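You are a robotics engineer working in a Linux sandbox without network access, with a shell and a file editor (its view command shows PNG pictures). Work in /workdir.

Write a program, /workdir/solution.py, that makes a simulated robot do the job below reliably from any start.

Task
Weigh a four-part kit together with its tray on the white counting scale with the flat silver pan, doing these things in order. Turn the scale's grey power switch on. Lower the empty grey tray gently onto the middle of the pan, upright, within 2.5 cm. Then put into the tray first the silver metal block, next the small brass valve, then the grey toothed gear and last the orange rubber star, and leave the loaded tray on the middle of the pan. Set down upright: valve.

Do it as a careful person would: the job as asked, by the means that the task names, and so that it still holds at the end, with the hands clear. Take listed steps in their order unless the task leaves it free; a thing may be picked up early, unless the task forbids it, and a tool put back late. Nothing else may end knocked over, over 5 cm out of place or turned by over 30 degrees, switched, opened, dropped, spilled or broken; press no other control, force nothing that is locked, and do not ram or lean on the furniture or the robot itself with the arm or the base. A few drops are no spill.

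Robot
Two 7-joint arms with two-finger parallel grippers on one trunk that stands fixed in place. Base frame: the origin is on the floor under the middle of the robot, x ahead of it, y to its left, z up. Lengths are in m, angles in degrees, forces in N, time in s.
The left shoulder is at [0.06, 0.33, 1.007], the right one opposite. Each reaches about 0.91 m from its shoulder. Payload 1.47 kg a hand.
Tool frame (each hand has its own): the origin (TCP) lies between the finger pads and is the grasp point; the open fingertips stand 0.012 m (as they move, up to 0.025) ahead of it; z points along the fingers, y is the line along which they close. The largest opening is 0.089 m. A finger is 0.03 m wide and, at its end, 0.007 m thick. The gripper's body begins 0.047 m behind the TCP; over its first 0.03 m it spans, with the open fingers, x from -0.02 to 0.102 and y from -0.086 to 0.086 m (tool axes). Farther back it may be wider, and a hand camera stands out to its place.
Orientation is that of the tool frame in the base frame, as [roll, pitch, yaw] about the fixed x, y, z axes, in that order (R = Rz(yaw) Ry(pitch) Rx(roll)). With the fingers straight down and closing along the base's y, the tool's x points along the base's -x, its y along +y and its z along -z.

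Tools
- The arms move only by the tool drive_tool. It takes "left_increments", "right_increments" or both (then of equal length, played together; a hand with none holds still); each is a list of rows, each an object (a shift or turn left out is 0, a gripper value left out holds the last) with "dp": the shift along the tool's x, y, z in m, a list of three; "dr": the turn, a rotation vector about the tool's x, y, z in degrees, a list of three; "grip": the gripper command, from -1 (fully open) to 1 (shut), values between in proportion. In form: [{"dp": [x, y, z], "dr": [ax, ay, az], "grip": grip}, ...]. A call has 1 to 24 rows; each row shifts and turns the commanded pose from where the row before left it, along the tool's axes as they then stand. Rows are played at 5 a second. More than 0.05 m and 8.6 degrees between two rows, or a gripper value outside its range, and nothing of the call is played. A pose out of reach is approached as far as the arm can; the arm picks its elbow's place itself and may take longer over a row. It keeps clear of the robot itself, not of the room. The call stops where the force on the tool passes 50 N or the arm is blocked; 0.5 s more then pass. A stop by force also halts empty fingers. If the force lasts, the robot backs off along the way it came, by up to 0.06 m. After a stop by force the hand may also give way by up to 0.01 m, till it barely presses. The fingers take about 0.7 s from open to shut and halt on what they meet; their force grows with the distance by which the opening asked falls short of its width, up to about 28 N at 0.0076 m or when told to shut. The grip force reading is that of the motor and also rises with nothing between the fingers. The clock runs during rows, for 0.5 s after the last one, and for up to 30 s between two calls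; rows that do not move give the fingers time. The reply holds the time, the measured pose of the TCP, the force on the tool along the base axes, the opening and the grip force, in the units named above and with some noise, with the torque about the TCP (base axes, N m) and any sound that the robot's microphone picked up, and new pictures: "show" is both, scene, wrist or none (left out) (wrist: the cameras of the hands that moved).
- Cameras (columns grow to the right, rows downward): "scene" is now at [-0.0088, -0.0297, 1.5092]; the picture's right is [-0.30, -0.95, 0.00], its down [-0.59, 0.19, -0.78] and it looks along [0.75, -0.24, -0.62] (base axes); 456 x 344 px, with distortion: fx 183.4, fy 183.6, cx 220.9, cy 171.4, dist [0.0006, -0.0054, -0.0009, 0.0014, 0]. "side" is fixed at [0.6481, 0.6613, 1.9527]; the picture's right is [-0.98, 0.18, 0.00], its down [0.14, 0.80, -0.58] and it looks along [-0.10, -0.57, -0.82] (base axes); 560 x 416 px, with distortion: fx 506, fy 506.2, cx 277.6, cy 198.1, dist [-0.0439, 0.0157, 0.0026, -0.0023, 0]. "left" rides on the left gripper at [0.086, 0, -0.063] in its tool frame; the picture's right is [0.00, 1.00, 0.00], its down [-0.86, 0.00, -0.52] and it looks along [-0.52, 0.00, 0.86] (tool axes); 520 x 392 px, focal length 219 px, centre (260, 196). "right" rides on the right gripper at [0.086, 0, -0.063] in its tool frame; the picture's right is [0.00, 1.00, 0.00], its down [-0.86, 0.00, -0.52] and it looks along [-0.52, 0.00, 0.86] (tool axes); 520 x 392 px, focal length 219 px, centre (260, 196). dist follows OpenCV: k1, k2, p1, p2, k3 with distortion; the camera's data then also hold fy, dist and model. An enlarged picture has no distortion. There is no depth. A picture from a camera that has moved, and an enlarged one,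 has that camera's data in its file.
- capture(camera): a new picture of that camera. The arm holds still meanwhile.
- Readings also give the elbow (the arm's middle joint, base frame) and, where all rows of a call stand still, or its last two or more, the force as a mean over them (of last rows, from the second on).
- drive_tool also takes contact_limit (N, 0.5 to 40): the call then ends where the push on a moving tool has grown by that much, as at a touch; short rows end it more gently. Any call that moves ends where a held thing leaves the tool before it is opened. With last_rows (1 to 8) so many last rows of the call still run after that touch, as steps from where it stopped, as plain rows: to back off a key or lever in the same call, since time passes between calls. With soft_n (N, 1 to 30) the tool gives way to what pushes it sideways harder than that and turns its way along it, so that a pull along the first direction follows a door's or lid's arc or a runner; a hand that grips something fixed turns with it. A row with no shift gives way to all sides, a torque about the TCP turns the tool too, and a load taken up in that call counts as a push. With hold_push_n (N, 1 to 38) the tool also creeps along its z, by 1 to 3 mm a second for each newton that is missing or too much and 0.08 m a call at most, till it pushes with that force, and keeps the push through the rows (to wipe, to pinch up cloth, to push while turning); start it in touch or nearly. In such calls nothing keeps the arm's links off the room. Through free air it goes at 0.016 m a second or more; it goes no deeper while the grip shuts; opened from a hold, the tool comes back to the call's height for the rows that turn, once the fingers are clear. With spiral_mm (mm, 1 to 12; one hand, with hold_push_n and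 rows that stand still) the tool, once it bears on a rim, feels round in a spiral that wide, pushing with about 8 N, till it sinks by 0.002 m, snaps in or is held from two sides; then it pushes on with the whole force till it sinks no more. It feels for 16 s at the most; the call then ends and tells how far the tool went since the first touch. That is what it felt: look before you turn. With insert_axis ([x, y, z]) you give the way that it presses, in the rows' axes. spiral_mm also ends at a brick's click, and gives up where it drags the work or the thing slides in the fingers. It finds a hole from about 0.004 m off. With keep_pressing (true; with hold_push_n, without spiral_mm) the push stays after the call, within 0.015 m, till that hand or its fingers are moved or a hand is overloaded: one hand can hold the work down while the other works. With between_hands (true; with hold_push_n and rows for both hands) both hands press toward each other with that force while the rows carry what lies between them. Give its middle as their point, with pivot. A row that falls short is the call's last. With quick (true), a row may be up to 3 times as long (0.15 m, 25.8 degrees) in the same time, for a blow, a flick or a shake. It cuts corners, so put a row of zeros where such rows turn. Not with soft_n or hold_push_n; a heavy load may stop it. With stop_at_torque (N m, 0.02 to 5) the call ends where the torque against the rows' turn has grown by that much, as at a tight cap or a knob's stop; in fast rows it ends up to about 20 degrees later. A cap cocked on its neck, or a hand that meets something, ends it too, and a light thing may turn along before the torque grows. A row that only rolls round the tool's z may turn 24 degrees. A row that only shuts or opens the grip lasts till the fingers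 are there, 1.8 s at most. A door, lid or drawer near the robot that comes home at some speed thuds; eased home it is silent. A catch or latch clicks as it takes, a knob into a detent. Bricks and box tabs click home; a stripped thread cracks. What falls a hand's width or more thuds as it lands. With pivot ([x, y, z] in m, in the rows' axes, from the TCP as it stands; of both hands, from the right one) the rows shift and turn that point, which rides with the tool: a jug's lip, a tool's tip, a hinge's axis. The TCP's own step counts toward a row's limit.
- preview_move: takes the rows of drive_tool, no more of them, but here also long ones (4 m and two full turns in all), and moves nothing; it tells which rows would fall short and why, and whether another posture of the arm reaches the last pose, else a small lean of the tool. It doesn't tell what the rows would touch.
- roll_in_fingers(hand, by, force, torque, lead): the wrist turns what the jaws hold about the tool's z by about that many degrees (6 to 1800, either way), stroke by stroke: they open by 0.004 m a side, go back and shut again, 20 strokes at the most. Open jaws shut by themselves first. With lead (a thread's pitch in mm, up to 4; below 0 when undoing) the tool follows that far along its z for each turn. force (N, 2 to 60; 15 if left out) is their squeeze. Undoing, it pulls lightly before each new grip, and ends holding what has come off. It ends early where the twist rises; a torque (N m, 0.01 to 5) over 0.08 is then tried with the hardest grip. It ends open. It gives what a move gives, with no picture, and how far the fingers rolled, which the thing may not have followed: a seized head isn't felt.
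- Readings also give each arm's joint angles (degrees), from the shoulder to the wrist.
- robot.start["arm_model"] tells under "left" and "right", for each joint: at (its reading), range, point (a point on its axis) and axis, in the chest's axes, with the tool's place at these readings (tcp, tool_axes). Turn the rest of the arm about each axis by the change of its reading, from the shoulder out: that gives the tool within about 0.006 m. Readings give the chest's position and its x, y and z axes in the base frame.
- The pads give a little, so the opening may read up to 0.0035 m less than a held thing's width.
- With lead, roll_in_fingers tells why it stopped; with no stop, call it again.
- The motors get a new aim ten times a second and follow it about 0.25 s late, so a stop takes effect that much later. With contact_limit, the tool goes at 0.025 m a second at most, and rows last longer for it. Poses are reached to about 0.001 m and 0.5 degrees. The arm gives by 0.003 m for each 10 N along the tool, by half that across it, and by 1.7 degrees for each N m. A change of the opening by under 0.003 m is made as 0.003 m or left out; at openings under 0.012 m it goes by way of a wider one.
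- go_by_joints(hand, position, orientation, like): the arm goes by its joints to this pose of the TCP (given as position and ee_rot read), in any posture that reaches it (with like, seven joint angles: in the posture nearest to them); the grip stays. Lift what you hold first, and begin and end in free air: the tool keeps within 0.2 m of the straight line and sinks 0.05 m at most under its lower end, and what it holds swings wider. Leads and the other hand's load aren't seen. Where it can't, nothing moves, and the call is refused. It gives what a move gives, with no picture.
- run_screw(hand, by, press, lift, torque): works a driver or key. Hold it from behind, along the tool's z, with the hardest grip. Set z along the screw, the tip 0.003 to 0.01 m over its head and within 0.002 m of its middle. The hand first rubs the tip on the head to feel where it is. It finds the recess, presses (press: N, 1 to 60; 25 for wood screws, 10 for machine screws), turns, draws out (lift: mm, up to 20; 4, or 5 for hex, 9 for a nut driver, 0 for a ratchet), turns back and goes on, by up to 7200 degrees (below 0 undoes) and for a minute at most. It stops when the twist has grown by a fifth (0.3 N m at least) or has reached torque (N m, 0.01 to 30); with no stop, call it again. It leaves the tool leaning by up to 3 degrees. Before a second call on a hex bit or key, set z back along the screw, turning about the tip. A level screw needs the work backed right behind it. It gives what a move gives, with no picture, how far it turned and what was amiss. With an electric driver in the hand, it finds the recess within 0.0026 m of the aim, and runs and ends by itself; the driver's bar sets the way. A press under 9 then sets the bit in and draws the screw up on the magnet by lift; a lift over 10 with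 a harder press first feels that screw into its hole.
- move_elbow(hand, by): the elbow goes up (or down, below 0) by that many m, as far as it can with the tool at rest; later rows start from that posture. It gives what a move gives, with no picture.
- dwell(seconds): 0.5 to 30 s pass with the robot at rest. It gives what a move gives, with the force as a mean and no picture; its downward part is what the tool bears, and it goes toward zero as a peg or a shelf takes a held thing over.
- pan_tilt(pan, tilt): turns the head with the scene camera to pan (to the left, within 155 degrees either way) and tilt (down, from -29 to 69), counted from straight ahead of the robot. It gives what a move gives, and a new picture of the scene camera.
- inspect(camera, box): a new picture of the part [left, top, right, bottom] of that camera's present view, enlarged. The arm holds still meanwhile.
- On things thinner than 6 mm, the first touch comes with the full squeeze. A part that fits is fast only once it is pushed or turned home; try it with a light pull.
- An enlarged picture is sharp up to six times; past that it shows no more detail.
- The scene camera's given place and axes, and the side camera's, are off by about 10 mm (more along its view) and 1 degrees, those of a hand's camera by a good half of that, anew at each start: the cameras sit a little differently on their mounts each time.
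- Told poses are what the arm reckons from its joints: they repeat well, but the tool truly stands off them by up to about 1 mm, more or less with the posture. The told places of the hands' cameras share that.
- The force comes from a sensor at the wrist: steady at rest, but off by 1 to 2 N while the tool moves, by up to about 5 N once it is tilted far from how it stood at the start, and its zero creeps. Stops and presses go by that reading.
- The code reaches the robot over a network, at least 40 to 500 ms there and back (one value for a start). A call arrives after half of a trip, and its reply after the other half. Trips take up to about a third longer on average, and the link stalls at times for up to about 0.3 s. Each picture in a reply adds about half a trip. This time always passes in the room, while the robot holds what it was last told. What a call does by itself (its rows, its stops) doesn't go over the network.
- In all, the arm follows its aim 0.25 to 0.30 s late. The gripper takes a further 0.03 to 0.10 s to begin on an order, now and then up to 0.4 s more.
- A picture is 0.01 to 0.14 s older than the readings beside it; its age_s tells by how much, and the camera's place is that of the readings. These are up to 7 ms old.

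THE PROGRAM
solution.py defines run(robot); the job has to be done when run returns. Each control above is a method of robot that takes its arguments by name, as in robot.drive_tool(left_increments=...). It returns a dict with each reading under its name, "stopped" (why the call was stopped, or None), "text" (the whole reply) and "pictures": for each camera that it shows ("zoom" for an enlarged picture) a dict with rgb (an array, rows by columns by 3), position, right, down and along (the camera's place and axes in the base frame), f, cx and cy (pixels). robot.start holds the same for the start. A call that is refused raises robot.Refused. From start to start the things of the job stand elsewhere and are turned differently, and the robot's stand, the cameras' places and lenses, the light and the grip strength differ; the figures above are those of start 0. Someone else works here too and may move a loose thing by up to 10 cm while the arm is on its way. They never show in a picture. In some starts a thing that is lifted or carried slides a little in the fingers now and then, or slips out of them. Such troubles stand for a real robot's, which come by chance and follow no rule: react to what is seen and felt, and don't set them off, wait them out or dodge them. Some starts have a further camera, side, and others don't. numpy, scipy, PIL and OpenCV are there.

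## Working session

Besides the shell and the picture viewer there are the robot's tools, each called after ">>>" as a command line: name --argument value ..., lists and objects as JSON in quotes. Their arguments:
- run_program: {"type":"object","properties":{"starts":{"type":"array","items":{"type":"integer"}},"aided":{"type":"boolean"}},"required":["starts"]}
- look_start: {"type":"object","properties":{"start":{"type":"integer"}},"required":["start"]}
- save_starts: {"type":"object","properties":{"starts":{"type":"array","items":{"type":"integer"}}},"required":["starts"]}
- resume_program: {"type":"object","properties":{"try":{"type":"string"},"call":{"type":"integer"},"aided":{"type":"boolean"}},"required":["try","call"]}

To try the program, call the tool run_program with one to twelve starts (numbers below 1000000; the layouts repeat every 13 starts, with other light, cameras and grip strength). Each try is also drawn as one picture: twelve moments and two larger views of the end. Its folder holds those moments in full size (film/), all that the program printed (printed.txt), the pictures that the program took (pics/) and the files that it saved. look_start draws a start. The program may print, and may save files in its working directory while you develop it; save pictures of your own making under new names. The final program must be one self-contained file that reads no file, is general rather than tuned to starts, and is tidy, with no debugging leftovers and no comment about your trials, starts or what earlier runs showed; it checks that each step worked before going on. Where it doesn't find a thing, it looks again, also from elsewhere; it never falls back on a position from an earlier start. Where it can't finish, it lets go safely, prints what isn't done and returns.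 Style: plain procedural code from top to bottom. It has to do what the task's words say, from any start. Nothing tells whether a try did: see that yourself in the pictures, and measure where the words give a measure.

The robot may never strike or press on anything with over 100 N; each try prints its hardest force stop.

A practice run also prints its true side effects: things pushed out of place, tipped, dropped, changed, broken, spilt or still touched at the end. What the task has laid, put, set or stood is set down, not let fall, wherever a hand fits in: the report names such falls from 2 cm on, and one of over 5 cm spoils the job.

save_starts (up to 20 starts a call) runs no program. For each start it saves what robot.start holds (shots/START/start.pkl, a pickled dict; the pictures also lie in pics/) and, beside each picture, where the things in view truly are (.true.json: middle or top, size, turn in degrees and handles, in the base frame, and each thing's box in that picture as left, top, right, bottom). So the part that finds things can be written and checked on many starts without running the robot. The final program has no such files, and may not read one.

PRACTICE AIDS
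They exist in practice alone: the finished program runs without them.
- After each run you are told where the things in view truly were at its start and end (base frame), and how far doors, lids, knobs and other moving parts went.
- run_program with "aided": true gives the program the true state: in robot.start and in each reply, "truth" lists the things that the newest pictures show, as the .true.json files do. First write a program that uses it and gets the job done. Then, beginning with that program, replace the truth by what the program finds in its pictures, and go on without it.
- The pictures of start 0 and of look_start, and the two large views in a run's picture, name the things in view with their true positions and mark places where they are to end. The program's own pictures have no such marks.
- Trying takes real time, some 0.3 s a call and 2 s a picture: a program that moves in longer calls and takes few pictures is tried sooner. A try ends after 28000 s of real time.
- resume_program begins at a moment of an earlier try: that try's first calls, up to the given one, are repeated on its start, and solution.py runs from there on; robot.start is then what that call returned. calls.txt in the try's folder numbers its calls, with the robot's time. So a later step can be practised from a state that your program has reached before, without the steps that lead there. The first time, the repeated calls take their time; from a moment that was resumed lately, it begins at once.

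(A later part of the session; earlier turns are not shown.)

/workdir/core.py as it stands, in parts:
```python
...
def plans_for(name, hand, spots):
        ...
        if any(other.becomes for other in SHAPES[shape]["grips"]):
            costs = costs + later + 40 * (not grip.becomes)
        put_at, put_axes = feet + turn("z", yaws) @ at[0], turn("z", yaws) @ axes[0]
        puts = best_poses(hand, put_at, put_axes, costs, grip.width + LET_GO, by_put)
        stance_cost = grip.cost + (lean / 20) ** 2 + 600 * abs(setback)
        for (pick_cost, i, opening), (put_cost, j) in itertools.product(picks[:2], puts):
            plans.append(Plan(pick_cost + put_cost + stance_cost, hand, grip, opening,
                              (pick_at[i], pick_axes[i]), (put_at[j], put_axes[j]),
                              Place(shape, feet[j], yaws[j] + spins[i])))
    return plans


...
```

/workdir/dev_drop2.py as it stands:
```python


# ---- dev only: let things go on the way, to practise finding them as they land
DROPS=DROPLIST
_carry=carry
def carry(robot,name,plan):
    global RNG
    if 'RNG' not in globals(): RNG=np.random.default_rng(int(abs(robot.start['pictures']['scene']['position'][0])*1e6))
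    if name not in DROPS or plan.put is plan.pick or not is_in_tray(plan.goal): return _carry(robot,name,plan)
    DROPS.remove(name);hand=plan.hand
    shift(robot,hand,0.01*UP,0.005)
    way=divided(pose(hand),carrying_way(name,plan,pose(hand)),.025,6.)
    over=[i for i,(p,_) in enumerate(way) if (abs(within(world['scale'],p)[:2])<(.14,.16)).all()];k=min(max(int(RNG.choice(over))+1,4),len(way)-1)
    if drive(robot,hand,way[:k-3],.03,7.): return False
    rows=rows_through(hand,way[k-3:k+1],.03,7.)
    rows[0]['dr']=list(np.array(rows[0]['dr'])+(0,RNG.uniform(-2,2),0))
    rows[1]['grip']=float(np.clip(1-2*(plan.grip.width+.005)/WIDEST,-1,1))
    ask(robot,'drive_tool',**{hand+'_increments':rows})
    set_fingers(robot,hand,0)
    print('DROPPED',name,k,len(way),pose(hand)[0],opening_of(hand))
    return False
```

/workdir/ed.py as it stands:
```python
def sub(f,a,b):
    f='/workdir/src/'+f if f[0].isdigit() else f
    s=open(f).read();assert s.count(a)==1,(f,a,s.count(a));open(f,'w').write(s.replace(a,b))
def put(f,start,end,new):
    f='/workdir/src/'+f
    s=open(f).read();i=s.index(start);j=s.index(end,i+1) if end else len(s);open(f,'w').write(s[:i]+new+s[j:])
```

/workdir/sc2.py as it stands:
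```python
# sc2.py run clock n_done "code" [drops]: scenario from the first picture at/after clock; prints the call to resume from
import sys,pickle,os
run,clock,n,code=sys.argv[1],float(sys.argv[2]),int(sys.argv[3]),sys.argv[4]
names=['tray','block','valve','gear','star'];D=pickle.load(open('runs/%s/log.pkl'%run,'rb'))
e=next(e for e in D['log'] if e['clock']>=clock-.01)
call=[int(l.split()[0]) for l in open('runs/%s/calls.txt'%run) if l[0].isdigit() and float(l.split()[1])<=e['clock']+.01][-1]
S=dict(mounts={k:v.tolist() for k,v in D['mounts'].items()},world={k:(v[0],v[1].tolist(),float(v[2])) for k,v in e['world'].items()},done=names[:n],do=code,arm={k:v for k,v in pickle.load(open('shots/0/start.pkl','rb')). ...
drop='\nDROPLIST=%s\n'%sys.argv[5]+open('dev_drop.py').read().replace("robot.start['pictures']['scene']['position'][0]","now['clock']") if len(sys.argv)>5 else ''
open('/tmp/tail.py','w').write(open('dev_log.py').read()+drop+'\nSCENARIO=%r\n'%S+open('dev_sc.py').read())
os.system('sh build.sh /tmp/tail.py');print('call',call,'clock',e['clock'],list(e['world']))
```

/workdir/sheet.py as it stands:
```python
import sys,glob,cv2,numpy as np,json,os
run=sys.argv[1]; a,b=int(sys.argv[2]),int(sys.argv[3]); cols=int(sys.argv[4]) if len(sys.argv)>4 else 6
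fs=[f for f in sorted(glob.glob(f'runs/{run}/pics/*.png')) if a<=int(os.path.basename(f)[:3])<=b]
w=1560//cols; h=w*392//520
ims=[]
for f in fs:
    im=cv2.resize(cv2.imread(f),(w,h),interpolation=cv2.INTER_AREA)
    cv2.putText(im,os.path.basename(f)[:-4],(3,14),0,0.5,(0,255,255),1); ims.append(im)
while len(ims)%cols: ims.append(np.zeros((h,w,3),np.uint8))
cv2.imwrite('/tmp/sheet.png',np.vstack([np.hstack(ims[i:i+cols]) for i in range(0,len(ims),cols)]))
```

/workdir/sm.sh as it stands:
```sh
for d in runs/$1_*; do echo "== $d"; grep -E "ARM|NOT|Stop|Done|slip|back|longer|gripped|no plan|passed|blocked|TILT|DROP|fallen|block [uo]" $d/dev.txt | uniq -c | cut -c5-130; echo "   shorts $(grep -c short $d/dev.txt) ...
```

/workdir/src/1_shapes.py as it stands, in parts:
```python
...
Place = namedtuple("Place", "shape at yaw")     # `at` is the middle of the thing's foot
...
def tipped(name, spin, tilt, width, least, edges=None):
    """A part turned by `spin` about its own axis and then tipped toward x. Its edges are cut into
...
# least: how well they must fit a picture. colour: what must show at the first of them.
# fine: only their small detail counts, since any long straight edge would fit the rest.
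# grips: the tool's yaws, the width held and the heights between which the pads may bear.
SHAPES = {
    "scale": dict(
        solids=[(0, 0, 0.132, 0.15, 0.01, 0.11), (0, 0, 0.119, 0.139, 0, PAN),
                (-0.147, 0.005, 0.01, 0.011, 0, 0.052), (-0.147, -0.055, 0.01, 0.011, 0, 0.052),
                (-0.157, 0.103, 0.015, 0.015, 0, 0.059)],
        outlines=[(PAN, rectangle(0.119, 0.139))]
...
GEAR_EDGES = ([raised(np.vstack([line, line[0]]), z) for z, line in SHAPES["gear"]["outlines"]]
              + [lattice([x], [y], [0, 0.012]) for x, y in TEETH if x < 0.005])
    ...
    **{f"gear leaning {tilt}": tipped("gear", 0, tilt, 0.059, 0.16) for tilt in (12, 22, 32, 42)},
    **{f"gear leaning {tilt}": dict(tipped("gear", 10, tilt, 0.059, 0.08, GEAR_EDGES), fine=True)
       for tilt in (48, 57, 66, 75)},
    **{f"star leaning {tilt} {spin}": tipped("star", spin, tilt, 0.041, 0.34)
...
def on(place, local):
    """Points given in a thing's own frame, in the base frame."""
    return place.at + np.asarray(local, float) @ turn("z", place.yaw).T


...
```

>>> run_program --starts '[52,54,56,58,60,62,63,64]' --aided true

```text
start 52: the program ran to its end; ended at 470 s after 215 calls; force stops 0; side effects: poppet tipped; poppet was dropped, not set down; poppet valve was let fall 6 cm into its place; picture: runs/044_start52/film.png
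truly, at the start (base frame, m): counting scale power switch middle [0.526, 0.003, 0.843], turned to 0.0 degrees (shut 0.0, open 90.0); counting tray middle [0.533, -0.415, 0.82], turned -90.0 degrees; scale pan top [0.68, -0.1, 0.926], turned -90.0 degrees; valve block middle [0.722, 0.265, 0.822], turned 153.0 degrees; counting tray top [0.533, -0.415, 0.804], turned -90.0 degrees; poppet valve middle [0.749, 0.143, 0.82], turned -168.0 degrees; hardened pump gear middle [0.621, 0.274, 0.809], turned 180.0 degrees; coupling spider middle [0.517, 0.237, 0.807], turned 91.0 degrees; counting scale sample button middle [0.529, -0.155, 0.84], slid to -0.0 (shut 0.0, open 0.004); counting scale tare button middle [0.529, -0.095, 0.84], slid to -0.0 (shut 0.0, open 0.004)
truly, at the end (base frame, m): counting scale power switch middle [0.526, 0.003, 0.843], turned to 89.8 degrees (shut 0.0, open 90.0); counting tray middle [0.682, -0.102, 0.946], turned 0.0 degrees; scale pan top [0.68, -0.1, 0.926], turned -90.0 degrees; valve block middle [0.719, -0.135, 0.952], turned 90.0 degrees; counting tray top [0.682, -0.102, 0.93], turned 0.0 degrees; poppet valve middle [0.735, -0.032, 0.946], turned 179.0 degrees; hardened pump gear middle [0.621, 0.274, 0.809], turned 180.0 degrees; coupling spider middle [0.517, 0.237, 0.807], turned 91.0 degrees; length gauge probe middle [0.7, -0.82, 1.099], slid to 0.0 (shut 0.0, open 0.08)
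truly, parts that move: counting scale power switch turns from 0 (shut) to 90 (open) degrees: 0 at the start, 0 to 89.8 on the way, 89.8 at the end; counting scale sample button slides from 0 (shut) to 4 (open) mm: -0 at the start, -0 to -0 on the way, -0 at the end; counting scale tare button slides from 0 (shut) to 4 (open) mm: -0 at the start, -0 to -0 on the way, -0 at the end; air decay tester sealing pad slides from 0 (shut) to 80 (open) mm: 0 at the start, 0 to 0 on the way, 0 at the end; scale pan slides from 0 (shut) to 5 (open) mm: -0 at the start, -0 to 0.4 on the way, 0.4 at the end; length gauge power switch turns from 0 (shut) to 90 (open) degrees: 0 at the start, 0 to 0 on the way, 0 at the end; length gauge probe slides from 0 (shut) to 80 (open) mm: 0 at the start, 0 to 0 on the way, 0 at the end; poppet stem slides from 0 (shut) to 8 (open) mm: -0 at the start, -0 to -0 on the way, -0 at the end

start 54: the program ran to its end; ended at 2231 s after 1055 calls; force stops 0; side effects: none; picture: runs/044_start54/film.png
truly, at the start (base frame, m): counting scale power switch middle [0.426, -0.147, 0.843], turned to 0.0 degrees (shut 0.0, open 90.0); counting tray middle [0.486, -0.548, 0.82], turned -90.0 degrees; scale pan top [0.58, -0.25, 0.926], turned -90.0 degrees; valve block middle [0.374, -0.051, 0.822], turned 60.0 degrees; counting tray top [0.486, -0.548, 0.804], turned -90.0 degrees; poppet valve middle [0.436, 0.21, 0.82], turned 98.0 degrees; hardened pump gear middle [0.39, 0.329, 0.809], turned 89.0 degrees; coupling spider middle [0.631, -0.051, 0.807], turned -54.0 degrees; scale pan middle [0.58, -0.25, 0.921], slid to -0.0 (shut 0.0, open 0.005); counting scale sample button middle [0.429, -0.305, 0.84], slid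 to -0.0 (shut 0.0, open 0.004); counting scale tare button middle [0.429, -0.245, 0.84], slid to -0.0 (shut 0.0, open 0.004); poppet stem middle [0.436, 0.21, 0.854], slid to -0.0 (shut 0.0, open 0.008)
truly, at the end (base frame, m): counting scale power switch middle [0.426, -0.146, 0.843], turned to 90.0 degrees (shut 0.0, open 90.0); counting tray middle [0.579, -0.251, 0.945], turned -22.0 degrees; scale pan top [0.58, -0.25, 0.925], turned -90.0 degrees; valve block middle [0.58, -0.328, 0.952], turned 158.0 degrees; counting tray top [0.579, -0.251, 0.929], turned -22.0 degrees; poppet valve middle [0.623, -0.299, 0.949], turned 100.0 degrees; hardened pump gear middle [0.577, -0.178, 0.938], turned 3.0 degrees; coupling spider middle [0.53, -0.274, 0.936], turned -171.0 degrees
truly, parts that move: counting scale power switch turns from 0 (shut) to 90 (open) degrees: 0 at the start, 0 to 90 on the way, 90 at the end; scale pan slides from 0 (shut) to 5 (open) mm: -0 at the start, -0 to 0.6 on the way, 0.5 at the end; counting scale sample button slides from 0 (shut) to 4 (open) mm: -0 at the start, -0 to -0 on the way, -0 at the end; counting scale tare button slides from 0 (shut) to 4 (open) mm: -0 at the start, -0 to -0 on the way, -0 at the end; poppet stem slides from 0 (shut) to 8 (open) mm: -0 at the start, -0 to 8 on the way, -0 at the end; air decay tester sealing pad slides from 0 (shut) to 80 (open) mm: 0 at the start, 0 to 0 on the way, 0 at the end; length gauge power switch turns from 0 (shut) to 90 (open) degrees: 0 at the start, 0 to 0 on the way, 0 at the end; length gauge probe slides from 0 (shut) to 80 (open) mm: 0 at the start, 0 to 0 on the way, 0 at the end

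start 56: the program ran to its end; ended at 1563 s after 729 calls; force stops 0; side effects: stock spider tipped; picture: runs/044_start56/film.png
truly, at the start (base frame, m): counting scale power switch middle [0.476, 0.053, 0.843], turned to 0.0 degrees (shut 0.0, open 90.0); counting tray middle [0.502, -0.303, 0.82], turned -90.0 degrees; scale pan top [0.63, -0.05, 0.926], turned -90.0 degrees; valve block middle [0.712, 0.172, 0.822], turned -100.0 degrees; counting tray top [0.502, -0.303, 0.804], turned -90.0 degrees; poppet valve middle [0.66, 0.285, 0.82], turned 120.0 degrees; hardened pump gear middle [0.481, 0.576, 0.809], turned -101.0 degrees; coupling spider middle [0.612, 0.165, 0.807], turned -47.0 degrees; counting scale sample button middle [0.479, -0.105, 0.84], slid to -0.0 (shut 0.0, open 0.004); counting scale tare button middle [0.479, -0.045, 0.84], slid to -0.0 (shut 0.0, open 0.004); scale pan middle [0.63, -0.05, 0.921], slid to -0.0 (shut 0.0, open 0.005)
truly, at the end (base frame, m): counting scale power switch middle [0.476, 0.054, 0.843], turned to 90.0 degrees (shut 0.0, open 90.0); counting tray middle [0.629, -0.051, 0.945], turned 0.0 degrees; scale pan top [0.63, -0.05, 0.925], turned -90.0 degrees; valve block middle [0.657, -0.092, 0.952], turned -180.0 degrees; counting tray top [0.629, -0.051, 0.929], turned 0.0 degrees; poppet valve middle [0.67, -0.004, 0.949], turned -5.0 degrees; hardened pump gear middle [0.598, -0.019, 0.938], turned 162.0 degrees; coupling spider middle [0.588, -0.096, 0.936], turned -51.0 degrees; length gauge probe middle [0.65, -0.77, 1.099], slid to 0.0 (shut 0.0, open 0.08); air decay tester sealing pad middle [0.67, 0.61, 1.06], slid to 0.0 (shut 0.0, open 0.08)
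truly, parts that move: counting scale power switch turns from 0 (shut) to 90 (open) degrees: 0 at the start, 0 to 90 on the way, 90 at the end; counting scale sample button slides from 0 (shut) to 4 (open) mm: -0 at the start, -0 to -0 on the way, -0 at the end; counting scale tare button slides from 0 (shut) to 4 (open) mm: -0 at the start, -0 to -0 on the way, -0 at the end; scale pan slides from 0 (shut) to 5 (open) mm: -0 at the start, -0 to 0.5 on the way, 0.5 at the end; air decay tester sealing pad slides from 0 (shut) to 80 (open) mm: 0 at the start, 0 to 0 on the way, 0 at the end; length gauge power switch turns from 0 (shut) to 90 (open) degrees: 0 at the start, 0 to 0 on the way, 0 at the end; length gauge probe slides from 0 (shut) to 80 (open) mm: 0 at the start, 0 to 0 on the way, 0 at the end; poppet stem slides from 0 (shut) to 8 (open) mm: -0 at the start, -0 to -0 on the way, -0 at the end

start 58: the program ran to its end; ended at 1302 s after 550 calls; force stops 0; side effects: hardened pump gear was let fall 4 cm into its place; picture: runs/044_start58/film.png
truly, at the start (base frame, m): counting scale power switch middle [0.444, -0.37, 0.843], turned to 0.0 degrees (shut 0.0, open 90.0); counting tray middle [0.324, -0.807, 0.82], turned -135.0 degrees; scale pan top [0.481, -0.552, 0.926], turned -135.0 degrees; valve block middle [0.779, -0.246, 0.822], turned -71.0 degrees; poppet valve middle [0.553, -0.266, 0.82], turned -14.0 degrees; hardened pump gear middle [0.619, -0.108, 0.809], turned 138.0 degrees; coupling spider middle [0.672, -0.409, 0.807], turned -101.0 degrees; scale pan middle [0.481, -0.552, 0.921], slid to -0.0 (shut 0.0, open 0.005); counting scale tare button middle [0.377, -0.441, 0.84], slid to -0.0 (shut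 0.0, open 0.004); counting scale sample button middle [0.335, -0.484, 0.84], slid to -0.0 (shut 0.0, open 0.004); poppet stem middle [0.553, -0.266, 0.854], slid to -0.0 (shut 0.0, open 0.008)
truly, at the end (base frame, m): counting scale power switch middle [0.445, -0.369, 0.843], turned to 89.9 degrees (shut 0.0, open 90.0); counting tray middle [0.479, -0.55, 0.945], turned -45.0 degrees; scale pan top [0.481, -0.552, 0.925], turned -135.0 degrees; valve block middle [0.471, -0.597, 0.952], turned 135.0 degrees; counting tray top [0.479, -0.55, 0.929], turned -45.0 degrees; poppet valve middle [0.541, -0.549, 0.949], turned 167.0 degrees; hardened pump gear middle [0.507, -0.437, 0.974], turned 124.0 degrees; coupling spider middle [0.672, -0.411, 0.807], turned -101.0 degrees; poppet stem middle [0.541, -0.549, 0.983], slid to -0.0 (shut 0.0, open 0.008)
truly, parts that move: counting scale power switch turns from 0 (shut) to 90 (open) degrees: 0 at the start, 0 to 89.9 on the way, 89.9 at the end; scale pan slides from 0 (shut) to 5 (open) mm: -0 at the start, -0 to 0.5 on the way, 0.5 at the end; counting scale tare button slides from 0 (shut) to 4 (open) mm: -0 at the start, -0 to -0 on the way, -0 at the end; counting scale sample button slides from 0 (shut) to 4 (open) mm: -0 at the start, -0 to -0 on the way, -0 at the end; poppet stem slides from 0 (shut) to 8 (open) mm: -0 at the start, -0 to 8 on the way, -0 at the end; length gauge power switch turns from 0 (shut) to 90 (open) degrees: 0 at the start, 0 to 0 on the way, 0 at the end; length gauge probe slides from 0 (shut) to 80 (open) mm: 0 at the start, 0 to 0 on the way, 0 at the end; coils drawer slides from 0 (shut) to 359 (open) mm: 0 at the start, 0 to 0 on the way, 0 at the end

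start 60: the program ran to its end; ended at 1759 s after 818 calls; force stops 0; side effects: hard gear was dropped, not set down; poppet was dropped, not set down; plain block was dropped, not set down; picture: runs/044_start60/film.png
truly, at the start (base frame, m): counting scale power switch middle [0.476, 0.053, 0.843], turned to 0.0 degrees (shut 0.0, open 90.0); counting tray middle [0.646, -0.292, 0.82], turned -90.0 degrees; scale pan top [0.63, -0.05, 0.926], turned -90.0 degrees; valve block middle [0.482, 0.473, 0.822], turned -146.0 degrees; counting tray top [0.646, -0.292, 0.804], turned -90.0 degrees; poppet valve middle [0.542, 0.143, 0.82], turned 70.0 degrees; hardened pump gear middle [0.655, 0.262, 0.809], turned -170.0 degrees; coupling spider middle [0.565, 0.294, 0.807], turned 165.0 degrees; poppet stem middle [0.542, 0.143, 0.854], slid to -0.0 (shut 0.0, open 0.008); counting scale sample button middle [0.479, -0.105, 0.84], slid to -0.0 (shut 0.0, open 0.004); counting scale tare button middle [0.479, -0.045, 0.84], slid to -0.0 (shut 0.0, open 0.004); scale pan middle [0.63, -0.05, 0.921], slid to -0.0 (shut 0.0, open 0.005)
truly, at the end (base frame, m): counting scale power switch middle [0.476, 0.054, 0.843], turned to 90.0 degrees (shut 0.0, open 90.0); counting tray middle [0.634, -0.05, 0.945], turned 0.0 degrees; scale pan top [0.63, -0.05, 0.925], turned -90.0 degrees; valve block middle [0.67, -0.078, 0.952], turned -89.0 degrees; counting tray top [0.634, -0.05, 0.929], turned 0.0 degrees; poppet valve middle [0.673, 0.003, 0.949], turned -44.0 degrees; hardened pump gear middle [0.606, -0.013, 0.938], turned 147.0 degrees; coupling spider middle [0.595, -0.095, 0.936], turned 146.0 degrees; length gauge probe middle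 [0.65, -0.77, 1.099], slid to 0.0 (shut 0.0, open 0.08); air decay tester sealing pad middle [0.67, 0.61, 1.06], slid to 0.0 (shut 0.0, open 0.08)
truly, parts that move: counting scale power switch turns from 0 (shut) to 90 (open) degrees: 0 at the start, 0 to 90 on the way, 90 at the end; poppet stem slides from 0 (shut) to 8 (open) mm: -0 at the start, -0 to -0 on the way, -0 at the end; counting scale sample button slides from 0 (shut) to 4 (open) mm: -0 at the start, -0 to -0 on the way, -0 at the end; counting scale tare button slides from 0 (shut) to 4 (open) mm: -0 at the start, -0 to -0 on the way, -0 at the end; scale pan slides from 0 (shut) to 5 (open) mm: -0 at the start, -0 to 0.6 on the way, 0.5 at the end; air decay tester sealing pad slides from 0 (shut) to 80 (open) mm: 0 at the start, 0 to 0 on the way, 0 at the end; length gauge power switch turns from 0 (shut) to 90 (open) degrees: 0 at the start, 0 to 0 on the way, 0 at the end; length gauge probe slides from 0 (shut) to 80 (open) mm: 0 at the start, 0 to 0 on the way, 0 at the end

start 62: the program ran to its end; ended at 2768 s after 1195 calls; force stops 0; side effects: hard gear tipped; picture: runs/044_start62/film.png
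truly, at the start (base frame, m): counting scale power switch middle [0.476, 0.003, 0.843], turned to 0.0 degrees (shut 0.0, open 90.0); counting tray middle [0.593, -0.342, 0.82], turned -90.0 degrees; scale pan top [0.63, -0.1, 0.926], turned -90.0 degrees; valve block middle [0.508, 0.327, 0.822], turned -143.0 degrees; counting tray top [0.593, -0.342, 0.804], turned -90.0 degrees; poppet valve middle [0.628, 0.102, 0.82], turned 87.0 degrees; hardened pump gear middle [0.412, 0.26, 0.809], turned 90.0 degrees; coupling spider middle [0.468, 0.157, 0.807], turned -9.0 degrees; counting scale sample button middle [0.479, -0.155, 0.84], slid to -0.0 (shut 0.0, open 0.004); counting scale tare button middle [0.479, -0.095, 0.84], slid to -0.0 (shut 0.0, open 0.004); scale pan middle [0.63, -0.1, 0.921], slid to -0.0 (shut 0.0, open 0.005); poppet stem middle [0.628, 0.102, 0.854], slid to -0.0 (shut 0.0, open 0.008)
truly, at the end (base frame, m): counting scale power switch middle [0.476, 0.004, 0.843], turned to 89.5 degrees (shut 0.0, open 90.0); counting tray middle [0.63, -0.11, 0.946], turned 0.0 degrees; scale pan top [0.63, -0.1, 0.926], turned -90.0 degrees; valve block middle [0.658, -0.151, 0.952], turned -179.0 degrees; counting tray top [0.63, -0.11, 0.93], turned 0.0 degrees; poppet valve middle [0.672, -0.066, 0.95], turned -132.0 degrees; hardened pump gear middle [0.518, 0.203, 0.83], turned 90.0 degrees; coupling spider middle [0.468, 0.157, 0.807], turned -9.0 degrees; length gauge probe middle [0.65, -0.82, 1.099], slid to 0.0 (shut 0.0, open 0.08); air decay tester sealing pad middle [0.67, 0.56, 1.06], slid to 0.0 (shut 0.0, open 0.08)
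truly, parts that move: counting scale power switch turns from 0 (shut) to 90 (open) degrees: 0 at the start, 0 to 90 on the way, 89.5 at the end; counting scale sample button slides from 0 (shut) to 4 (open) mm: -0 at the start, -0 to -0 on the way, -0 at the end; counting scale tare button slides from 0 (shut) to 4 (open) mm: -0 at the start, -0 to -0 on the way, -0 at the end; scale pan slides from 0 (shut) to 5 (open) mm: -0 at the start, -0 to 0.6 on the way, 0.4 at the end; poppet stem slides from 0 (shut) to 8 (open) mm: -0 at the start, -0 to -0 on the way, -0 at the end; air decay tester sealing pad slides from 0 (shut) to 80 (open) mm: 0 at the start, 0 to 0 on the way, 0 at the end; length gauge power switch turns from 0 (shut) to 90 (open) degrees: 0 at the start, 0 to 0 on the way, 0 at the end; length gauge probe slides from 0 (shut) to 80 (open) mm: 0 at the start, 0 to 0 on the way, 0 at the end

start 63: the program ran to its end; ended at 939 s after 444 calls; force stops 0; side effects: plain block was dropped, not set down; valve block was let fall 7 cm into its place; picture: runs/044_start63/film.png
truly, at the start (base frame, m): counting scale power switch middle [0.444, -0.37, 0.843], turned to 0.0 degrees (shut 0.0, open 90.0); counting tray middle [0.381, -0.791, 0.82], turned -135.0 degrees; scale pan top [0.481, -0.552, 0.926], turned -135.0 degrees; valve block middle [0.682, -0.144, 0.822], turned -115.0 degrees; counting tray top [0.381, -0.791, 0.804], turned -135.0 degrees; poppet valve middle [0.503, -0.313, 0.82], turned 58.0 degrees; hardened pump gear middle [0.784, -0.019, 0.809], turned 135.0 degrees; coupling spider middle [0.626, -0.352, 0.807], turned 96.0 degrees; scale pan middle [0.481, -0.552, 0.921], slid to -0.0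 (shut 0.0, open 0.005); counting scale tare button middle [0.377, -0.441, 0.84], slid to -0.0 (shut 0.0, open 0.004); counting scale sample button middle [0.335, -0.484, 0.84], slid to -0.0 (shut 0.0, open 0.004); poppet stem middle [0.503, -0.313, 0.854], slid to -0.0 (shut 0.0, open 0.008)
truly, at the end (base frame, m): counting scale power switch middle [0.445, -0.369, 0.843], turned to 90.0 degrees (shut 0.0, open 90.0); counting tray middle [0.479, -0.552, 0.945], turned -45.0 degrees; scale pan top [0.481, -0.552, 0.925], turned -135.0 degrees; valve block middle [0.469, -0.598, 0.952], turned 135.0 degrees; counting tray top [0.479, -0.552, 0.929], turned -45.0 degrees; poppet valve middle [0.545, -0.549, 0.949], turned 102.0 degrees; hardened pump gear middle [0.482, -0.51, 0.938], turned 76.0 degrees; coupling spider middle [0.416, -0.55, 0.936], turned 105.0 degrees; poppet stem middle [0.545, -0.549, 0.983], slid to -0.0 (shut 0.0, open 0.008)
truly, parts that move: counting scale power switch turns from 0 (shut) to 90 (open) degrees: 0 at the start, 0 to 90 on the way, 90 at the end; scale pan slides from 0 (shut) to 5 (open) mm: -0 at the start, -0 to 0.6 on the way, 0.5 at the end; counting scale tare button slides from 0 (shut) to 4 (open) mm: -0 at the start, -0 to -0 on the way, -0 at the end; counting scale sample button slides from 0 (shut) to 4 (open) mm: -0 at the start, -0 to -0 on the way, -0 at the end; poppet stem slides from 0 (shut) to 8 (open) mm: -0 at the start, -0 to -0 on the way, -0 at the end; length gauge power switch turns from 0 (shut) to 90 (open) degrees: 0 at the start, 0 to 0 on the way, 0 at the end; coils drawer slides from 0 (shut) to 359 (open) mm: 0 at the start, 0 to 0 on the way, 0 at the end; air decay tester sealing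 pad slides from 0 (shut) to 80 (open) mm: 0 at the start, 0 to 0 on the way, 0 at the end

start 64: the program ran to its end; ended at 1249 s after 573 calls; force stops 0; side effects: stock spider tipped; picture: runs/044_start64/film.png
truly, at the start (base frame, m): counting scale power switch middle [0.526, 0.053, 0.843], turned to 0.0 degrees (shut 0.0, open 90.0); counting tray middle [0.718, -0.36, 0.82], turned -90.0 degrees; scale pan top [0.68, -0.05, 0.926], turned -90.0 degrees; valve block middle [0.55, 0.181, 0.822], turned 13.0 degrees; counting tray top [0.718, -0.36, 0.804], turned -90.0 degrees; poppet valve middle [0.723, 0.269, 0.82], turned -69.0 degrees; hardened pump gear middle [0.549, 0.438, 0.809], turned -171.0 degrees; coupling spider middle [0.799, 0.153, 0.807], turned 1.0 degrees; counting scale sample button middle [0.529, -0.105, 0.84], slid to -0.0 (shut 0.0, open 0.004); counting scale tare button middle [0.529, -0.045, 0.84], slid to -0.0 (shut 0.0, open 0.004); scale pan middle [0.68, -0.05, 0.921], slid to -0.0 (shut 0.0, open 0.005)
truly, at the end (base frame, m): counting scale power switch middle [0.526, 0.054, 0.843], turned to 90.0 degrees (shut 0.0, open 90.0); counting tray middle [0.681, -0.05, 0.945], turned 0.0 degrees; scale pan top [0.68, -0.05, 0.925], turned -90.0 degrees; valve block middle [0.708, -0.091, 0.952], turned 0.0 degrees; counting tray top [0.681, -0.05, 0.929], turned 0.0 degrees; poppet valve middle [0.717, -0.006, 0.949], turned -52.0 degrees; hardened pump gear middle [0.652, -0.018, 0.938], turned -118.0 degrees; coupling spider middle [0.627, -0.086, 0.936], turned 138.0 degrees; length gauge probe middle [0.7, -0.77, 1.099], slid to 0.0 (shut 0.0, open 0.08)
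truly, parts that move: counting scale power switch turns from 0 (shut) to 90 (open) degrees: 0 at the start, 0 to 90 on the way, 90 at the end; counting scale sample button slides from 0 (shut) to 4 (open) mm: -0 at the start, -0 to -0 on the way, -0 at the end; counting scale tare button slides from 0 (shut) to 4 (open) mm: -0 at the start, -0 to -0 on the way, -0 at the end; scale pan slides from 0 (shut) to 5 (open) mm: -0 at the start, -0 to 0.5 on the way, 0.5 at the end; air decay tester sealing pad slides from 0 (shut) to 80 (open) mm: 0 at the start, 0 to 0 on the way, 0 at the end; length gauge power switch turns from 0 (shut) to 90 (open) degrees: 0 at the start, 0 to 0 on the way, 0 at the end; length gauge probe slides from 0 (shut) to 80 (open) mm: 0 at the start, 0 to 0 on the way, 0 at the end; poppet stem slides from 0 (shut) to 8 (open) mm: -0 at the start, -0 to -0 on the way, -0 at the end
```

```bash
cd /workdir && sh sm.sh 044 | grep -v go_by_joints | cut -c1-110
```

```text
== runs/044_start52
  1 DROPPED block 22 25 [ 0.7099 -0.1055  1.0375] 0.0
  1 the block slipped out
  1 DROPPED valve 18 20 [ 0.7184 -0.0559  1.0494] 0.0
  1 the valve slipped out
  1    see 441.8 valve 3 0.61 1.95 fallen valve 0,-1,9/90 TILT 91 30s
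  2 valve no plan
  1 Stopped: no hand can take the valve. Not done: valve, gear, star.
   shorts 0
== runs/044_start54
  1 DROPPED block 16 25 [ 0.5512 -0.1374  1.0307] 0.0
  1 the block slipped out
  1    see 353.9 block 3 0.55 0.66 0.58 0.61 0.53 0.58 0.61 0.58 1.09 1.34 block upside down 0,0,0/-0 TILT 180
  1    near 404.7 block upside down 0.69 of 0.65 2mm
  1    see 446.9 block 3 1.14 1.68 block upside down -72,42,0/40 TILT 180 3s
  1    near 475.6 block upside down 0.75 of 0.78 3mm
  1    see 532.5 block 3 0.53 0.59 0.48 1.49 block on its end 0,-0,0/12 TILT 90 4s
  1 the valve could not be gripped where it was
  1 DROPPED valve 19 24 [ 0.5977 -0.1372  1.042 ] 0.0
  1 the valve slipped out
  1    see 812.5 valve 3 0.62 0.80 0.60 0.80 0.53 0.79 0.80 1.63 fallen valve -1,0,9/-90 TILT 91 104s
  2 valve no plan
  1    near 948.8 fallen valve 1.06 of 0.88 0mm
  1    see 1002.7 valve 3 0.60 1.80 fallen valve -0,1,9/-90 TILT 91 5s
  1    near 1037.8 fallen valve 0.29 of 1.00 1mm
  1 DROPPED gear 33 34 [ 0.5493 -0.2174  1.0321] 0.0
  1 the gear slipped out
  1 the gear goes back: its way or its goal has changed
  1    see 1312.5 valve 3 0.77 0.77 0.80 0.80 0.54 0.72 0.75 0.80 NOT FOUND 19s
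  1    see 1390.8 valve 3 0.77 0.80 0.58 0.77 0.49 0.80 0.46 0.80 0.48 0.80 NOT FOUND 165s
  1 the gear goes back: its way or its goal has changed
  1 DROPPED star 24 25 [ 0.5301 -0.2743  1.0301] 0.0
  1 the star slipped out
  1    see 1820.1 star 3 0.58 0.55 0.53 0.47 0.55 NOT FOUND 5s
  1    see 1858.1 star 3 0.49 0.39 0.37 0.38 0.35 NOT FOUND 6s
  1    see 1899.8 star 3 0.78 0.94 0.74 0.42 0.47 NOT FOUND 6s
  1    see 1933.1 star 3 0.50 0.41 0.42 0.36 0.35 NOT FOUND 6s
  1    see 1961.6 star 3 0.55 0.40 0.36 0.40 NOT FOUND 5s
  1    see 1996.2 star 3 0.43 0.39 NOT FOUND 2s
  1    see 2016.8 star 3 0.44 0.40 0.45 0.45 0.35 NOT FOUND 6s
  1    see 2053.5 star 3 0.67 0.53 0.53 0.70 0.76 1.03 0.99 0.76 0.80 0.67 0.51 0.54 0.68 0.76 0.78 0.72 0.76 
  1 Done: the scale is on and the loaded tray is on the middle of its pan.
   shorts 0
== runs/044_start56
  1 DROPPED block 19 29 [0.6746 0.0154 1.033 ] 0.0
  1 the block slipped out
  1    see 301.0 block 3 0.51 0.57 0.58 1.13 0.56 0.61 0.56 0.80 0.56 0.64 0.75 0.55 block on its end 0,-2,0/-
  1    near 355.1 block on its end 0.63 of 0.83 3mm
  1    see 412.7 block 3 0.50 0.57 0.51 1.17 block on its end 1,-1,0/-15 TILT 90 6s
  1    see 516.1 block 3 1.12 1.14 0.88 0.65 block upside down -1,-0,0/15 TILT 90 3s
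  1    near 536.8 block upside down 0.50 of 0.78 3mm
  1    see 592.2 block 3 0.51 0.57 0.45 1.11 block on its end 3,1,0/76 TILT 90 3s
  1 DROPPED valve 18 20 [ 0.6666 -0.0038  1.0491] 0.0
  1 the valve slipped out
  1    see 827.7 valve 3 0.55 1.81 fallen valve 0,-1,9/90 TILT 91 42s
  1    near 868.4 fallen valve -0.09 of 0.75 3mm
  1 the valve could not be gripped where it was
  1 DROPPED gear 31 37 [0.5817 0.065  1.0322] 0.0
  1 the gear slipped out
  1    see 1144.4 gear 3 0.50 0.29 0.50 0.29 0.54 0.27 0.58 0.62 NOT FOUND 6s
  1    see 1177.6 gear 3 0.73 1.31 gear upside down 1,1,0/-2 TILT 180 2s
  1    see 1264.8 gear 3 0.47 0.26 1.50 gear on its rim -1,-3,9/88 TILT 90 5s
  1 DROPPED star 20 21 [ 0.584  -0.0958  1.0356] 0.0
  1 the star slipped out
  1    see 1488.4 star 3 1.59  -1,-0,1/-18 TILT 180 2s
  1    see 1501.9 star 1 1.94  -0,0,1/-18 TILT 180 0s
  1    see 1552.5 star 3 2.22  -1,-0,1/-19 TILT 180 1s
  1 Done: the scale is on and the loaded tray is on the middle of its pan.
   shorts 0
== runs/044_start58
  1 DROPPED block 25 29 [ 0.5048 -0.5559  1.0353] 0.0
  1 the block slipped out
  1    see 319.3 block 3 0.56 0.64 0.53 1.04 0.59 0.69 0.51 0.76 0.65 0.66 0.65 0.56 block on its end -1,0,0/-
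  1    see 425.5 block 3 1.16 block upside down -1,0,0/-0 TILT 180 2s
  1    near 443.3 block upside down 0.50 of 0.79 2mm
  1    see 495.7 block 3 0.74 0.86 0.48 1.46 block on its end -0,-1,0/-72 TILT 90 4s
  1 DROPPED valve 15 20 [ 0.5441 -0.4782  1.0406] 0.0
  1 the valve slipped out
  1    see 706.2 valve 3 0.59 0.80 0.55 0.80 0.60 0.80 0.51 0.80 0.78 1.21 fallen valve 1,1,0/-0 TILT 91 121s
  1    near 750.5 fallen valve 0.69 of 0.88 3mm
  1    see 799.5 valve 3 0.56 1.76 fallen valve 1,1,1/-1 TILT 92 6s
  1    near 825.2 fallen valve 0.17 of 1.00 1mm
  1 DROPPED gear 26 29 [ 0.4889 -0.4875  1.0272] 0.0
  1 the gear slipped out
  1    see 1035.1 gear 3 0.46 0.30 0.51 0.35 0.56 0.30 0.80 0.60 0.51 0.30 NOT FOUND 9s
  1    see 1075.4 gear 3 0.52 0.31 0.41 0.26 0.44 0.28 0.46 0.28 0.34 0.23 NOT FOUND 7s
  1    see 1110.2 gear 3 0.44 0.31 0.46 0.29 0.80 0.75 0.67 0.29 NOT FOUND 9s
  1    see 1150.8 gear 3 0.51 0.31 0.41 0.27 0.42 0.28 0.43 0.23 NOT FOUND 5s
  1    see 1183.8 gear 3 0.46 0.25 0.40 0.25 0.37 0.27 0.39 0.23 NOT FOUND 5s
  1    see 1212.7 gear 3 0.41 0.27 0.46 0.26 NOT FOUND 3s
  1    see 1233.2 gear 3 0.51 0.29 0.47 0.24 0.40 0.24 0.36 0.24 NOT FOUND 6s
  1    see 1265.2 gear 3 0.80 0.43 0.50 0.53 0.74 0.78 0.80 0.79 0.81 0.81 0.41 0.53 0.52 0.80 0.79 0.73 0.79 
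  1 Stopped: the gear was not found. Not done: gear, star.
   shorts 0
== runs/044_start60
  1    see 84.5 tray 10 0.92 0.45 NOT FOUND 37s
  1    see 84.5 block 10 0.86 0.75 0.77 0.45 0.41 0.45 0.43 0.44 0.39 0.42 0.39 0.44 NOT FOUND 267s
  1    see 136.3 tray 3 0.75 0.69 0.50 NOT FOUND 18s
  1    see 211.5 block 3 0.61 0.62 0.54 0.47 0.55 0.57 0.52 0.44 0.54 0.52 0.49 0.45 0.47 0.49 0.46 0.45 NOT F
  1    see 273.2 block 3 0.62 0.67 0.59 0.50 0.58 0.66 0.74 0.51 0.70 0.66 0.58 0.51 0.67 0.72 0.58 0.50 NOT F
  1    see 329.2 block 3 0.52 0.61 0.55 0.44 0.53 0.61 0.52 0.44 0.62 0.68 0.54 0.46 0.48 0.53 0.55 0.42 NOT F
  1    see 381.8 block 3 0.55 0.60 0.67 0.56 0.52 0.58 0.63 0.51 0.73 0.79 0.57 0.54 NOT FOUND 49s
  1 DROPPED block 25 32 [0.6186 0.027  1.0363] 0.0
  1 the block slipped out
  1    see 620.3 block 3 0.57 0.63 0.57 0.54 0.59 0.63 0.61 0.51 0.78 0.78 0.78 0.58 0.68 0.80 1.00 0.57 block
  1    near 662.0 block on its side 0.34 of 0.73 4mm
  1    see 706.9 block 3 0.67 0.83 1.22 block on its side -1,-1,0/-90 TILT 90 3s
  1    see 777.8 block 3 1.00 1.01 0.62 0.62 0.39 0.48 0.59 0.38 block upside down -2,-0,0/0 TILT 180 8s
  1    near 799.9 block upside down 0.35 of 0.79 1mm
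  1    see 848.6 block 3 0.43 0.46 0.50 1.10 0.52 0.61 0.74 0.65 block on its end -1,0,0/-22 TILT 90 15s
  1 DROPPED valve 12 24 [0.5908 0.0923 1.0322] 0.0
  1 the valve slipped out
  1    see 1076.3 valve 3 0.69 0.80 0.72 0.80 0.49 0.80 0.62 0.80 0.64 1.59 fallen valve 1,-1,9/89 TILT 91 164
  1    near 1122.3 fallen valve 0.41 of 1.00 2mm
  1 the valve slipped out
  1 DROPPED gear 15 21 [0.6218 0.0796 1.0269] 0.0
  2 the gear slipped out
  1 DROPPED star 25 29 [ 0.5899 -0.053   1.033 ] 0.0
  1 the star slipped out
  1    see 1591.7 star 3 0.73 0.74 0.94 0.69 0.45 NOT FOUND 6s
  1    see 1631.4 star 3 0.46 0.36 0.43 0.38 0.33 0.41 NOT FOUND 7s
  1 Done: the scale is on and the loaded tray is on the middle of its pan.
   shorts 0
== runs/044_start62
  1 the block could not be gripped where it was
  1 DROPPED block 18 24 [ 0.6295 -0.0444  1.0356] 0.0
  1 the block slipped out
  1 DROPPED valve 17 20 [ 0.6588 -0.0505  1.0463] 0.0
  1 the valve slipped out
  1    see 551.7 valve 3 0.63 1.87 fallen valve 0,0,9/90 TILT 91 21s
  1    near 592.1 fallen valve 0.60 of 1.00 3mm
  1 DROPPED gear 23 26 [ 0.5886 -0.0574  1.0304] 0.0
  1 the gear slipped out
  1    see 800.4 gear 3 0.53 0.37 0.57 0.31 0.42 0.32 0.69 0.30 NOT FOUND 6s
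  1    see 842.7 gear 3 0.55 0.28 0.52 0.27 0.43 0.26 0.38 0.27 NOT FOUND 6s
  1    see 884.1 gear 3 0.53 0.35 0.45 0.35 0.46 0.32 0.53 0.31 NOT FOUND 7s
  1    see 921.3 gear 3 0.46 0.31 0.45 0.29 0.52 0.25 0.37 0.26 NOT FOUND 7s
  1    see 952.5 gear 3 0.48 0.32 0.44 0.26 0.37 0.29 0.43 0.25 NOT FOUND 6s
  1    see 989.9 gear 3 0.44 0.27 0.48 0.26 NOT FOUND 3s
  1    see 1010.4 gear 3 0.51 0.29 0.48 0.24 0.40 0.25 0.41 0.23 NOT FOUND 5s
  1    see 1050.7 gear 3 0.80 0.46 0.50 0.64 0.80 0.78 0.80 0.82 0.89 1.37 0.52 0.50 0.65 0.76 0.85 0.89 1.11 
  1    see 1155.1 gear 3 0.49 0.26 1.24 gear leaning 75 12,-1,6/-91 TILT 90 15s
  1    see 1233.6 gear 3 0.47 0.31 1.43 gear leaning 75 11,0,6/-90 TILT 90 16s
  1    see 1311.5 gear 3 0.46 0.27 1.36 gear leaning 75 11,-0,6/-90 TILT 90 30s
  1    see 1389.9 gear 3 0.47 0.26 1.43 gear leaning 75 12,6,6/-89 TILT 90 14s
  1    see 1467.8 gear 3 0.42 0.28 1.42 gear leaning 75 12,3,3/-89 TILT 90 13s
  1    see 1543.3 gear 3 0.48 0.26 1.34 gear leaning 75 11,-0,6/-89 TILT 90 11s
  1    see 1617.5 gear 3 0.47 0.28 1.40 gear leaning 75 12,6,6/-89 TILT 90 11s
  1    see 1692.5 gear 3 0.45 0.28 1.50 gear leaning 75 12,-1,6/-91 TILT 90 13s
  1    see 1768.8 gear 3 0.46 0.27 1.42 gear leaning 75 12,-1,6/-91 TILT 90 12s
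  1    see 1844.3 gear 3 0.46 0.26 1.40 gear leaning 75 12,0,6/-89 TILT 90 12s
  1    see 1921.2 gear 3 0.45 0.29 1.49 gear leaning 75 12,-1,6/-91 TILT 90 12s
  1    see 1996.7 gear 3 0.43 0.26 1.46 gear leaning 75 12,-1,6/-91 TILT 90 11s
  1    see 2071.3 gear 3 0.46 0.30 1.42 gear leaning 75 12,-0,6/-91 TILT 90 10s
  1    see 2145.0 gear 3 0.46 0.26 1.42 gear leaning 75 12,6,6/-90 TILT 90 12s
  1    see 2220.2 gear 3 0.45 0.31 1.49 gear leaning 75 11,-1,6/-92 TILT 90 11s
  1    see 2294.1 gear 3 0.46 0.26 1.30 gear leaning 75 12,-0,6/-90 TILT 90 13s
  1    see 2370.1 gear 3 0.48 0.25 1.44 gear leaning 75 12,6,6/-89 TILT 90 13s
  1    see 2446.2 gear 3 0.44 0.25 1.36 gear leaning 75 12,5,6/-90 TILT 90 12s
  1    see 2521.6 gear 3 0.42 0.34 1.62 gear leaning 75 11,-2,5/-91 TILT 90 12s
  1    see 2597.3 gear 3 0.48 0.31 1.36 gear leaning 75 12,5,11/-88 TILT 90 12s
  1    see 2672.5 gear 3 0.44 0.25 1.35 gear leaning 75 12,-2,8/-90 TILT 90 12s
  1    see 2747.8 gear 3 0.46 0.30 1.36 gear leaning 75 12,0,11/-89 TILT 90 11s
  1 Stopped: too many tries. Not done: gear, star.
   shorts 0
== runs/044_start63
  1    see 82.9 tray 10 0.97 0.43 NOT FOUND 17s
  1    see 148.1 tray 3 0.59 0.53 0.58 NOT FOUND 22s
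  1 DROPPED block 32 33 [ 0.4689 -0.597   1.039 ] 0.0
  1 the block slipped out
  1 DROPPED valve 24 28 [ 0.5399 -0.5251  1.0446] 0.0
  1 the valve slipped out
  1    see 508.4 valve 3 0.59 1.35 fallen valve -1,0,9/-89 TILT 91 28s
  1    near 545.2 fallen valve 0.42 of 1.00 1mm
  1 the gear slipped out
  1 DROPPED star 18 21 [ 0.4333 -0.5331  1.0302] 0.0
  1 the star slipped out
  1 Done: the scale is on and the loaded tray is on the middle of its pan.
   shorts 0
== runs/044_start64
  1 DROPPED block 13 25 [0.6112 0.083  1.0261] 0.0
  1 the block slipped out
  1    see 303.0 block 3 0.62 0.72 0.58 0.61 0.72 0.79 0.55 0.61 0.79 0.80 1.08 0.58 block on its side -1,-2,0
  1    near 351.2 block on its side 0.33 of 0.31 2mm
  1 the block slipped out
  1    see 389.8 block 3 0.73 0.79 1.26 block on its side -1,-0,0/-90 TILT 90 23s
  1    near 417.6 block on its side 0.42 of 0.45 3mm
  1 the block slipped out
  1    see 466.2 block 3 0.74 0.82 1.29 block on its side -0,-1,0/-90 TILT 90 16s
  1    see 573.0 block 3 1.38 block upside down -1,-0,0/-0 TILT 180 2s
  1    near 588.5 block upside down 0.19 of 0.77 4mm
  1    see 647.7 block 3 0.44 0.52 0.40 1.49 block on its end -1,-1,0/4 TILT 90 4s
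  1 DROPPED valve 14 20 [0.7141 0.0853 1.0392] 0.0
  1 the valve slipped out
  2 the gear slipped out
  1 DROPPED star 24 25 [ 0.6373 -0.0946  1.0356] 0.0
  1 the star slipped out
  1    see 1236.6 star 3 1.63  -0,-0,1/-18 TILT 180 1s
  1 star no plan
  1 Done: the scale is on and the loaded tray is on the middle of its pan.
   shorts 0
```

```bash
cd /workdir
grep -A12 "DROPPED block" runs/044_start63/dev.txt | cut -c1-120; echo; grep -A8 "DROPPED valve" runs/044_start52/dev.txt | cut -c1-120; python3 sheet.py 044_start52 222 245 3; ls runs/044_start52/pics | tail -8 | tr '\n' ' '
```

```text
DROPPED block 32 33 [ 0.4689 -0.597   1.039 ] 0.0
the block slipped out
   see 371.6 tray 3 1.70  -0,0,0/-1 2s
   see 371.6 block 3 1.28  0,0,0/-0 16s
371.6 block right cost 4.0 open 0.074 lean 0 twist -10 -12 [ 0.026 -0.04   0.13 ] 10.1s
   see 389.6 block 1 1.26  -0,-1,0/-2 1s
   near 396.7 block 0.70 of 0.75 2mm
   grip True 0.05 27.7 put z 0.9616
   near 403.2 tray 0.88 of 0.67 2mm
   stop 410.0 r  the force on the tool changed  [0.4696, -0.5987, 0.9628] [0.4, 0.3, -2.4] 0.05
   see 441.1 tray 3 1.60  -1,1,0/-1 3s
   see 441.1 block 3 1.65  -1,2,0/-0 2s
441.1 valve right cost 3.0 open 0.056 lean -8 twist 71 -21 [0.043 0.048 0.13 ] 5.2s

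DROPPED valve 18 20 [ 0.7184 -0.0559  1.0494] 0.0
the valve slipped out
   see 441.8 tray 3 1.77  0,-1,0/-0 3s
   see 441.8 block 3 2.03  -0,-1,0/-0 2s
   see 441.8 valve 3 0.61 1.95 fallen valve 0,-1,9/90 TILT 91 30s
valve no plan
valve no plan
Stopped: no hand can take the valve. Not done: valve, gear, star.
mounts {'left': [1.7, -0.2, 7.8, -0.1, -0.4, -0.3], 'right': [1.5, -0.3, 0.3, -0.7, 0.1, 0.5]}
220_left.json 220_left.png 239_right.json 239_right.png 243_right.json 243_right.png 247_right.json 247_right.png 
```

```bash
cd /workdir && python3 - <<'E'
from ed import *
import glob
sub('1_shapes.py','''    **{f"gear leaning {tilt}": dict(tipped("gear", 10, tilt, 0.059, 0.08, GEAR_EDGES), fine=True)
       for tilt in (48, 57, 66, 75)},''','''    **{f"gear leaning {tilt}": dict(tipped("gear", 10, tilt, 0.059, 0.08, GEAR_EDGES), fine=True,
                                    unpropped="gear on its rim") for tilt in (48, 57, 66)},''')
sub('1_shapes.py','''# fine: only their small detail counts, since any long straight edge would fit the rest.
''','''# fine: only their small detail counts, since any long straight edge would fit the rest.
# unpropped: how a leaning part may still stand once it is set down with nothing to lean on.
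''')
f=[g[4:] for g in glob.glob('src/*.py') if 'Place(shape, feet[j], yaws[j] + spins[i])' in open(g).read()][0]
sub(f,'Place(shape, feet[j], yaws[j] + spins[i])','Place(SHAPES[shape].get("unpropped", shape), feet[j], yaws[j] + spins[i])')
E
awk 'length>110' src/*.py; grep -n "1050.7\|1010.4" runs/044_start62/dev.txt | cut -c1-260; grep -A6 "see 1050.7 gear" runs/044_start62/dev.txt | tail -6 | cut -c1-140
python3 sc2.py 044_start62 1010.4 3 "t=np.array([.5886,-.0574,.93]);world.pop('gear',None);print(locate('gear',look_round(robot,t),t,.15,unlikely=True))"
```

```text
84:   see 1010.4 gear 3 0.51 0.29 0.48 0.24 0.40 0.25 0.41 0.23 NOT FOUND 5s
85:   see 1050.7 tray 3 1.77  -0,-1,1/0 2s
86:   see 1050.7 block 3 1.94  -1,1,1/-0 2s
87:   see 1050.7 valve 3 1.60  -0,0,1/-0 0s
88:   see 1050.7 gear 3 0.80 0.46 0.50 0.64 0.80 0.78 0.80 0.82 0.89 1.37 0.52 0.50 0.65 0.76 0.85 0.89 1.11 1.59 gear leaning 75 -1,8,6/91 TILT 90 203s
1087.4 gear left cost 2.0 open 0.083 lean 0 twist -58 14 [-0.1   0.31  0.  ] 30.0s
   near 1103.2 gear leaning 75 0.54 of 0.93 2mm
   grip True 0.0588 27.9 put z 0.8382
   stop 1122.0 l  the force on the tool changed  [0.5298, 0.2095, 0.838] [-0.6, 0.0, -2.6] 0.0588
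   see 1155.1 gear 3 0.49 0.26 1.24 gear leaning 75 12,-1,6/-91 TILT 90 15s
   see 1155.1 star 3 2.54  0,-0,0/0 0s
1490 solution.py
call 452 clock 1031.0 ['scale', 'tester', 'tray', 'silencer', 'star', 'block', 'valve']
```

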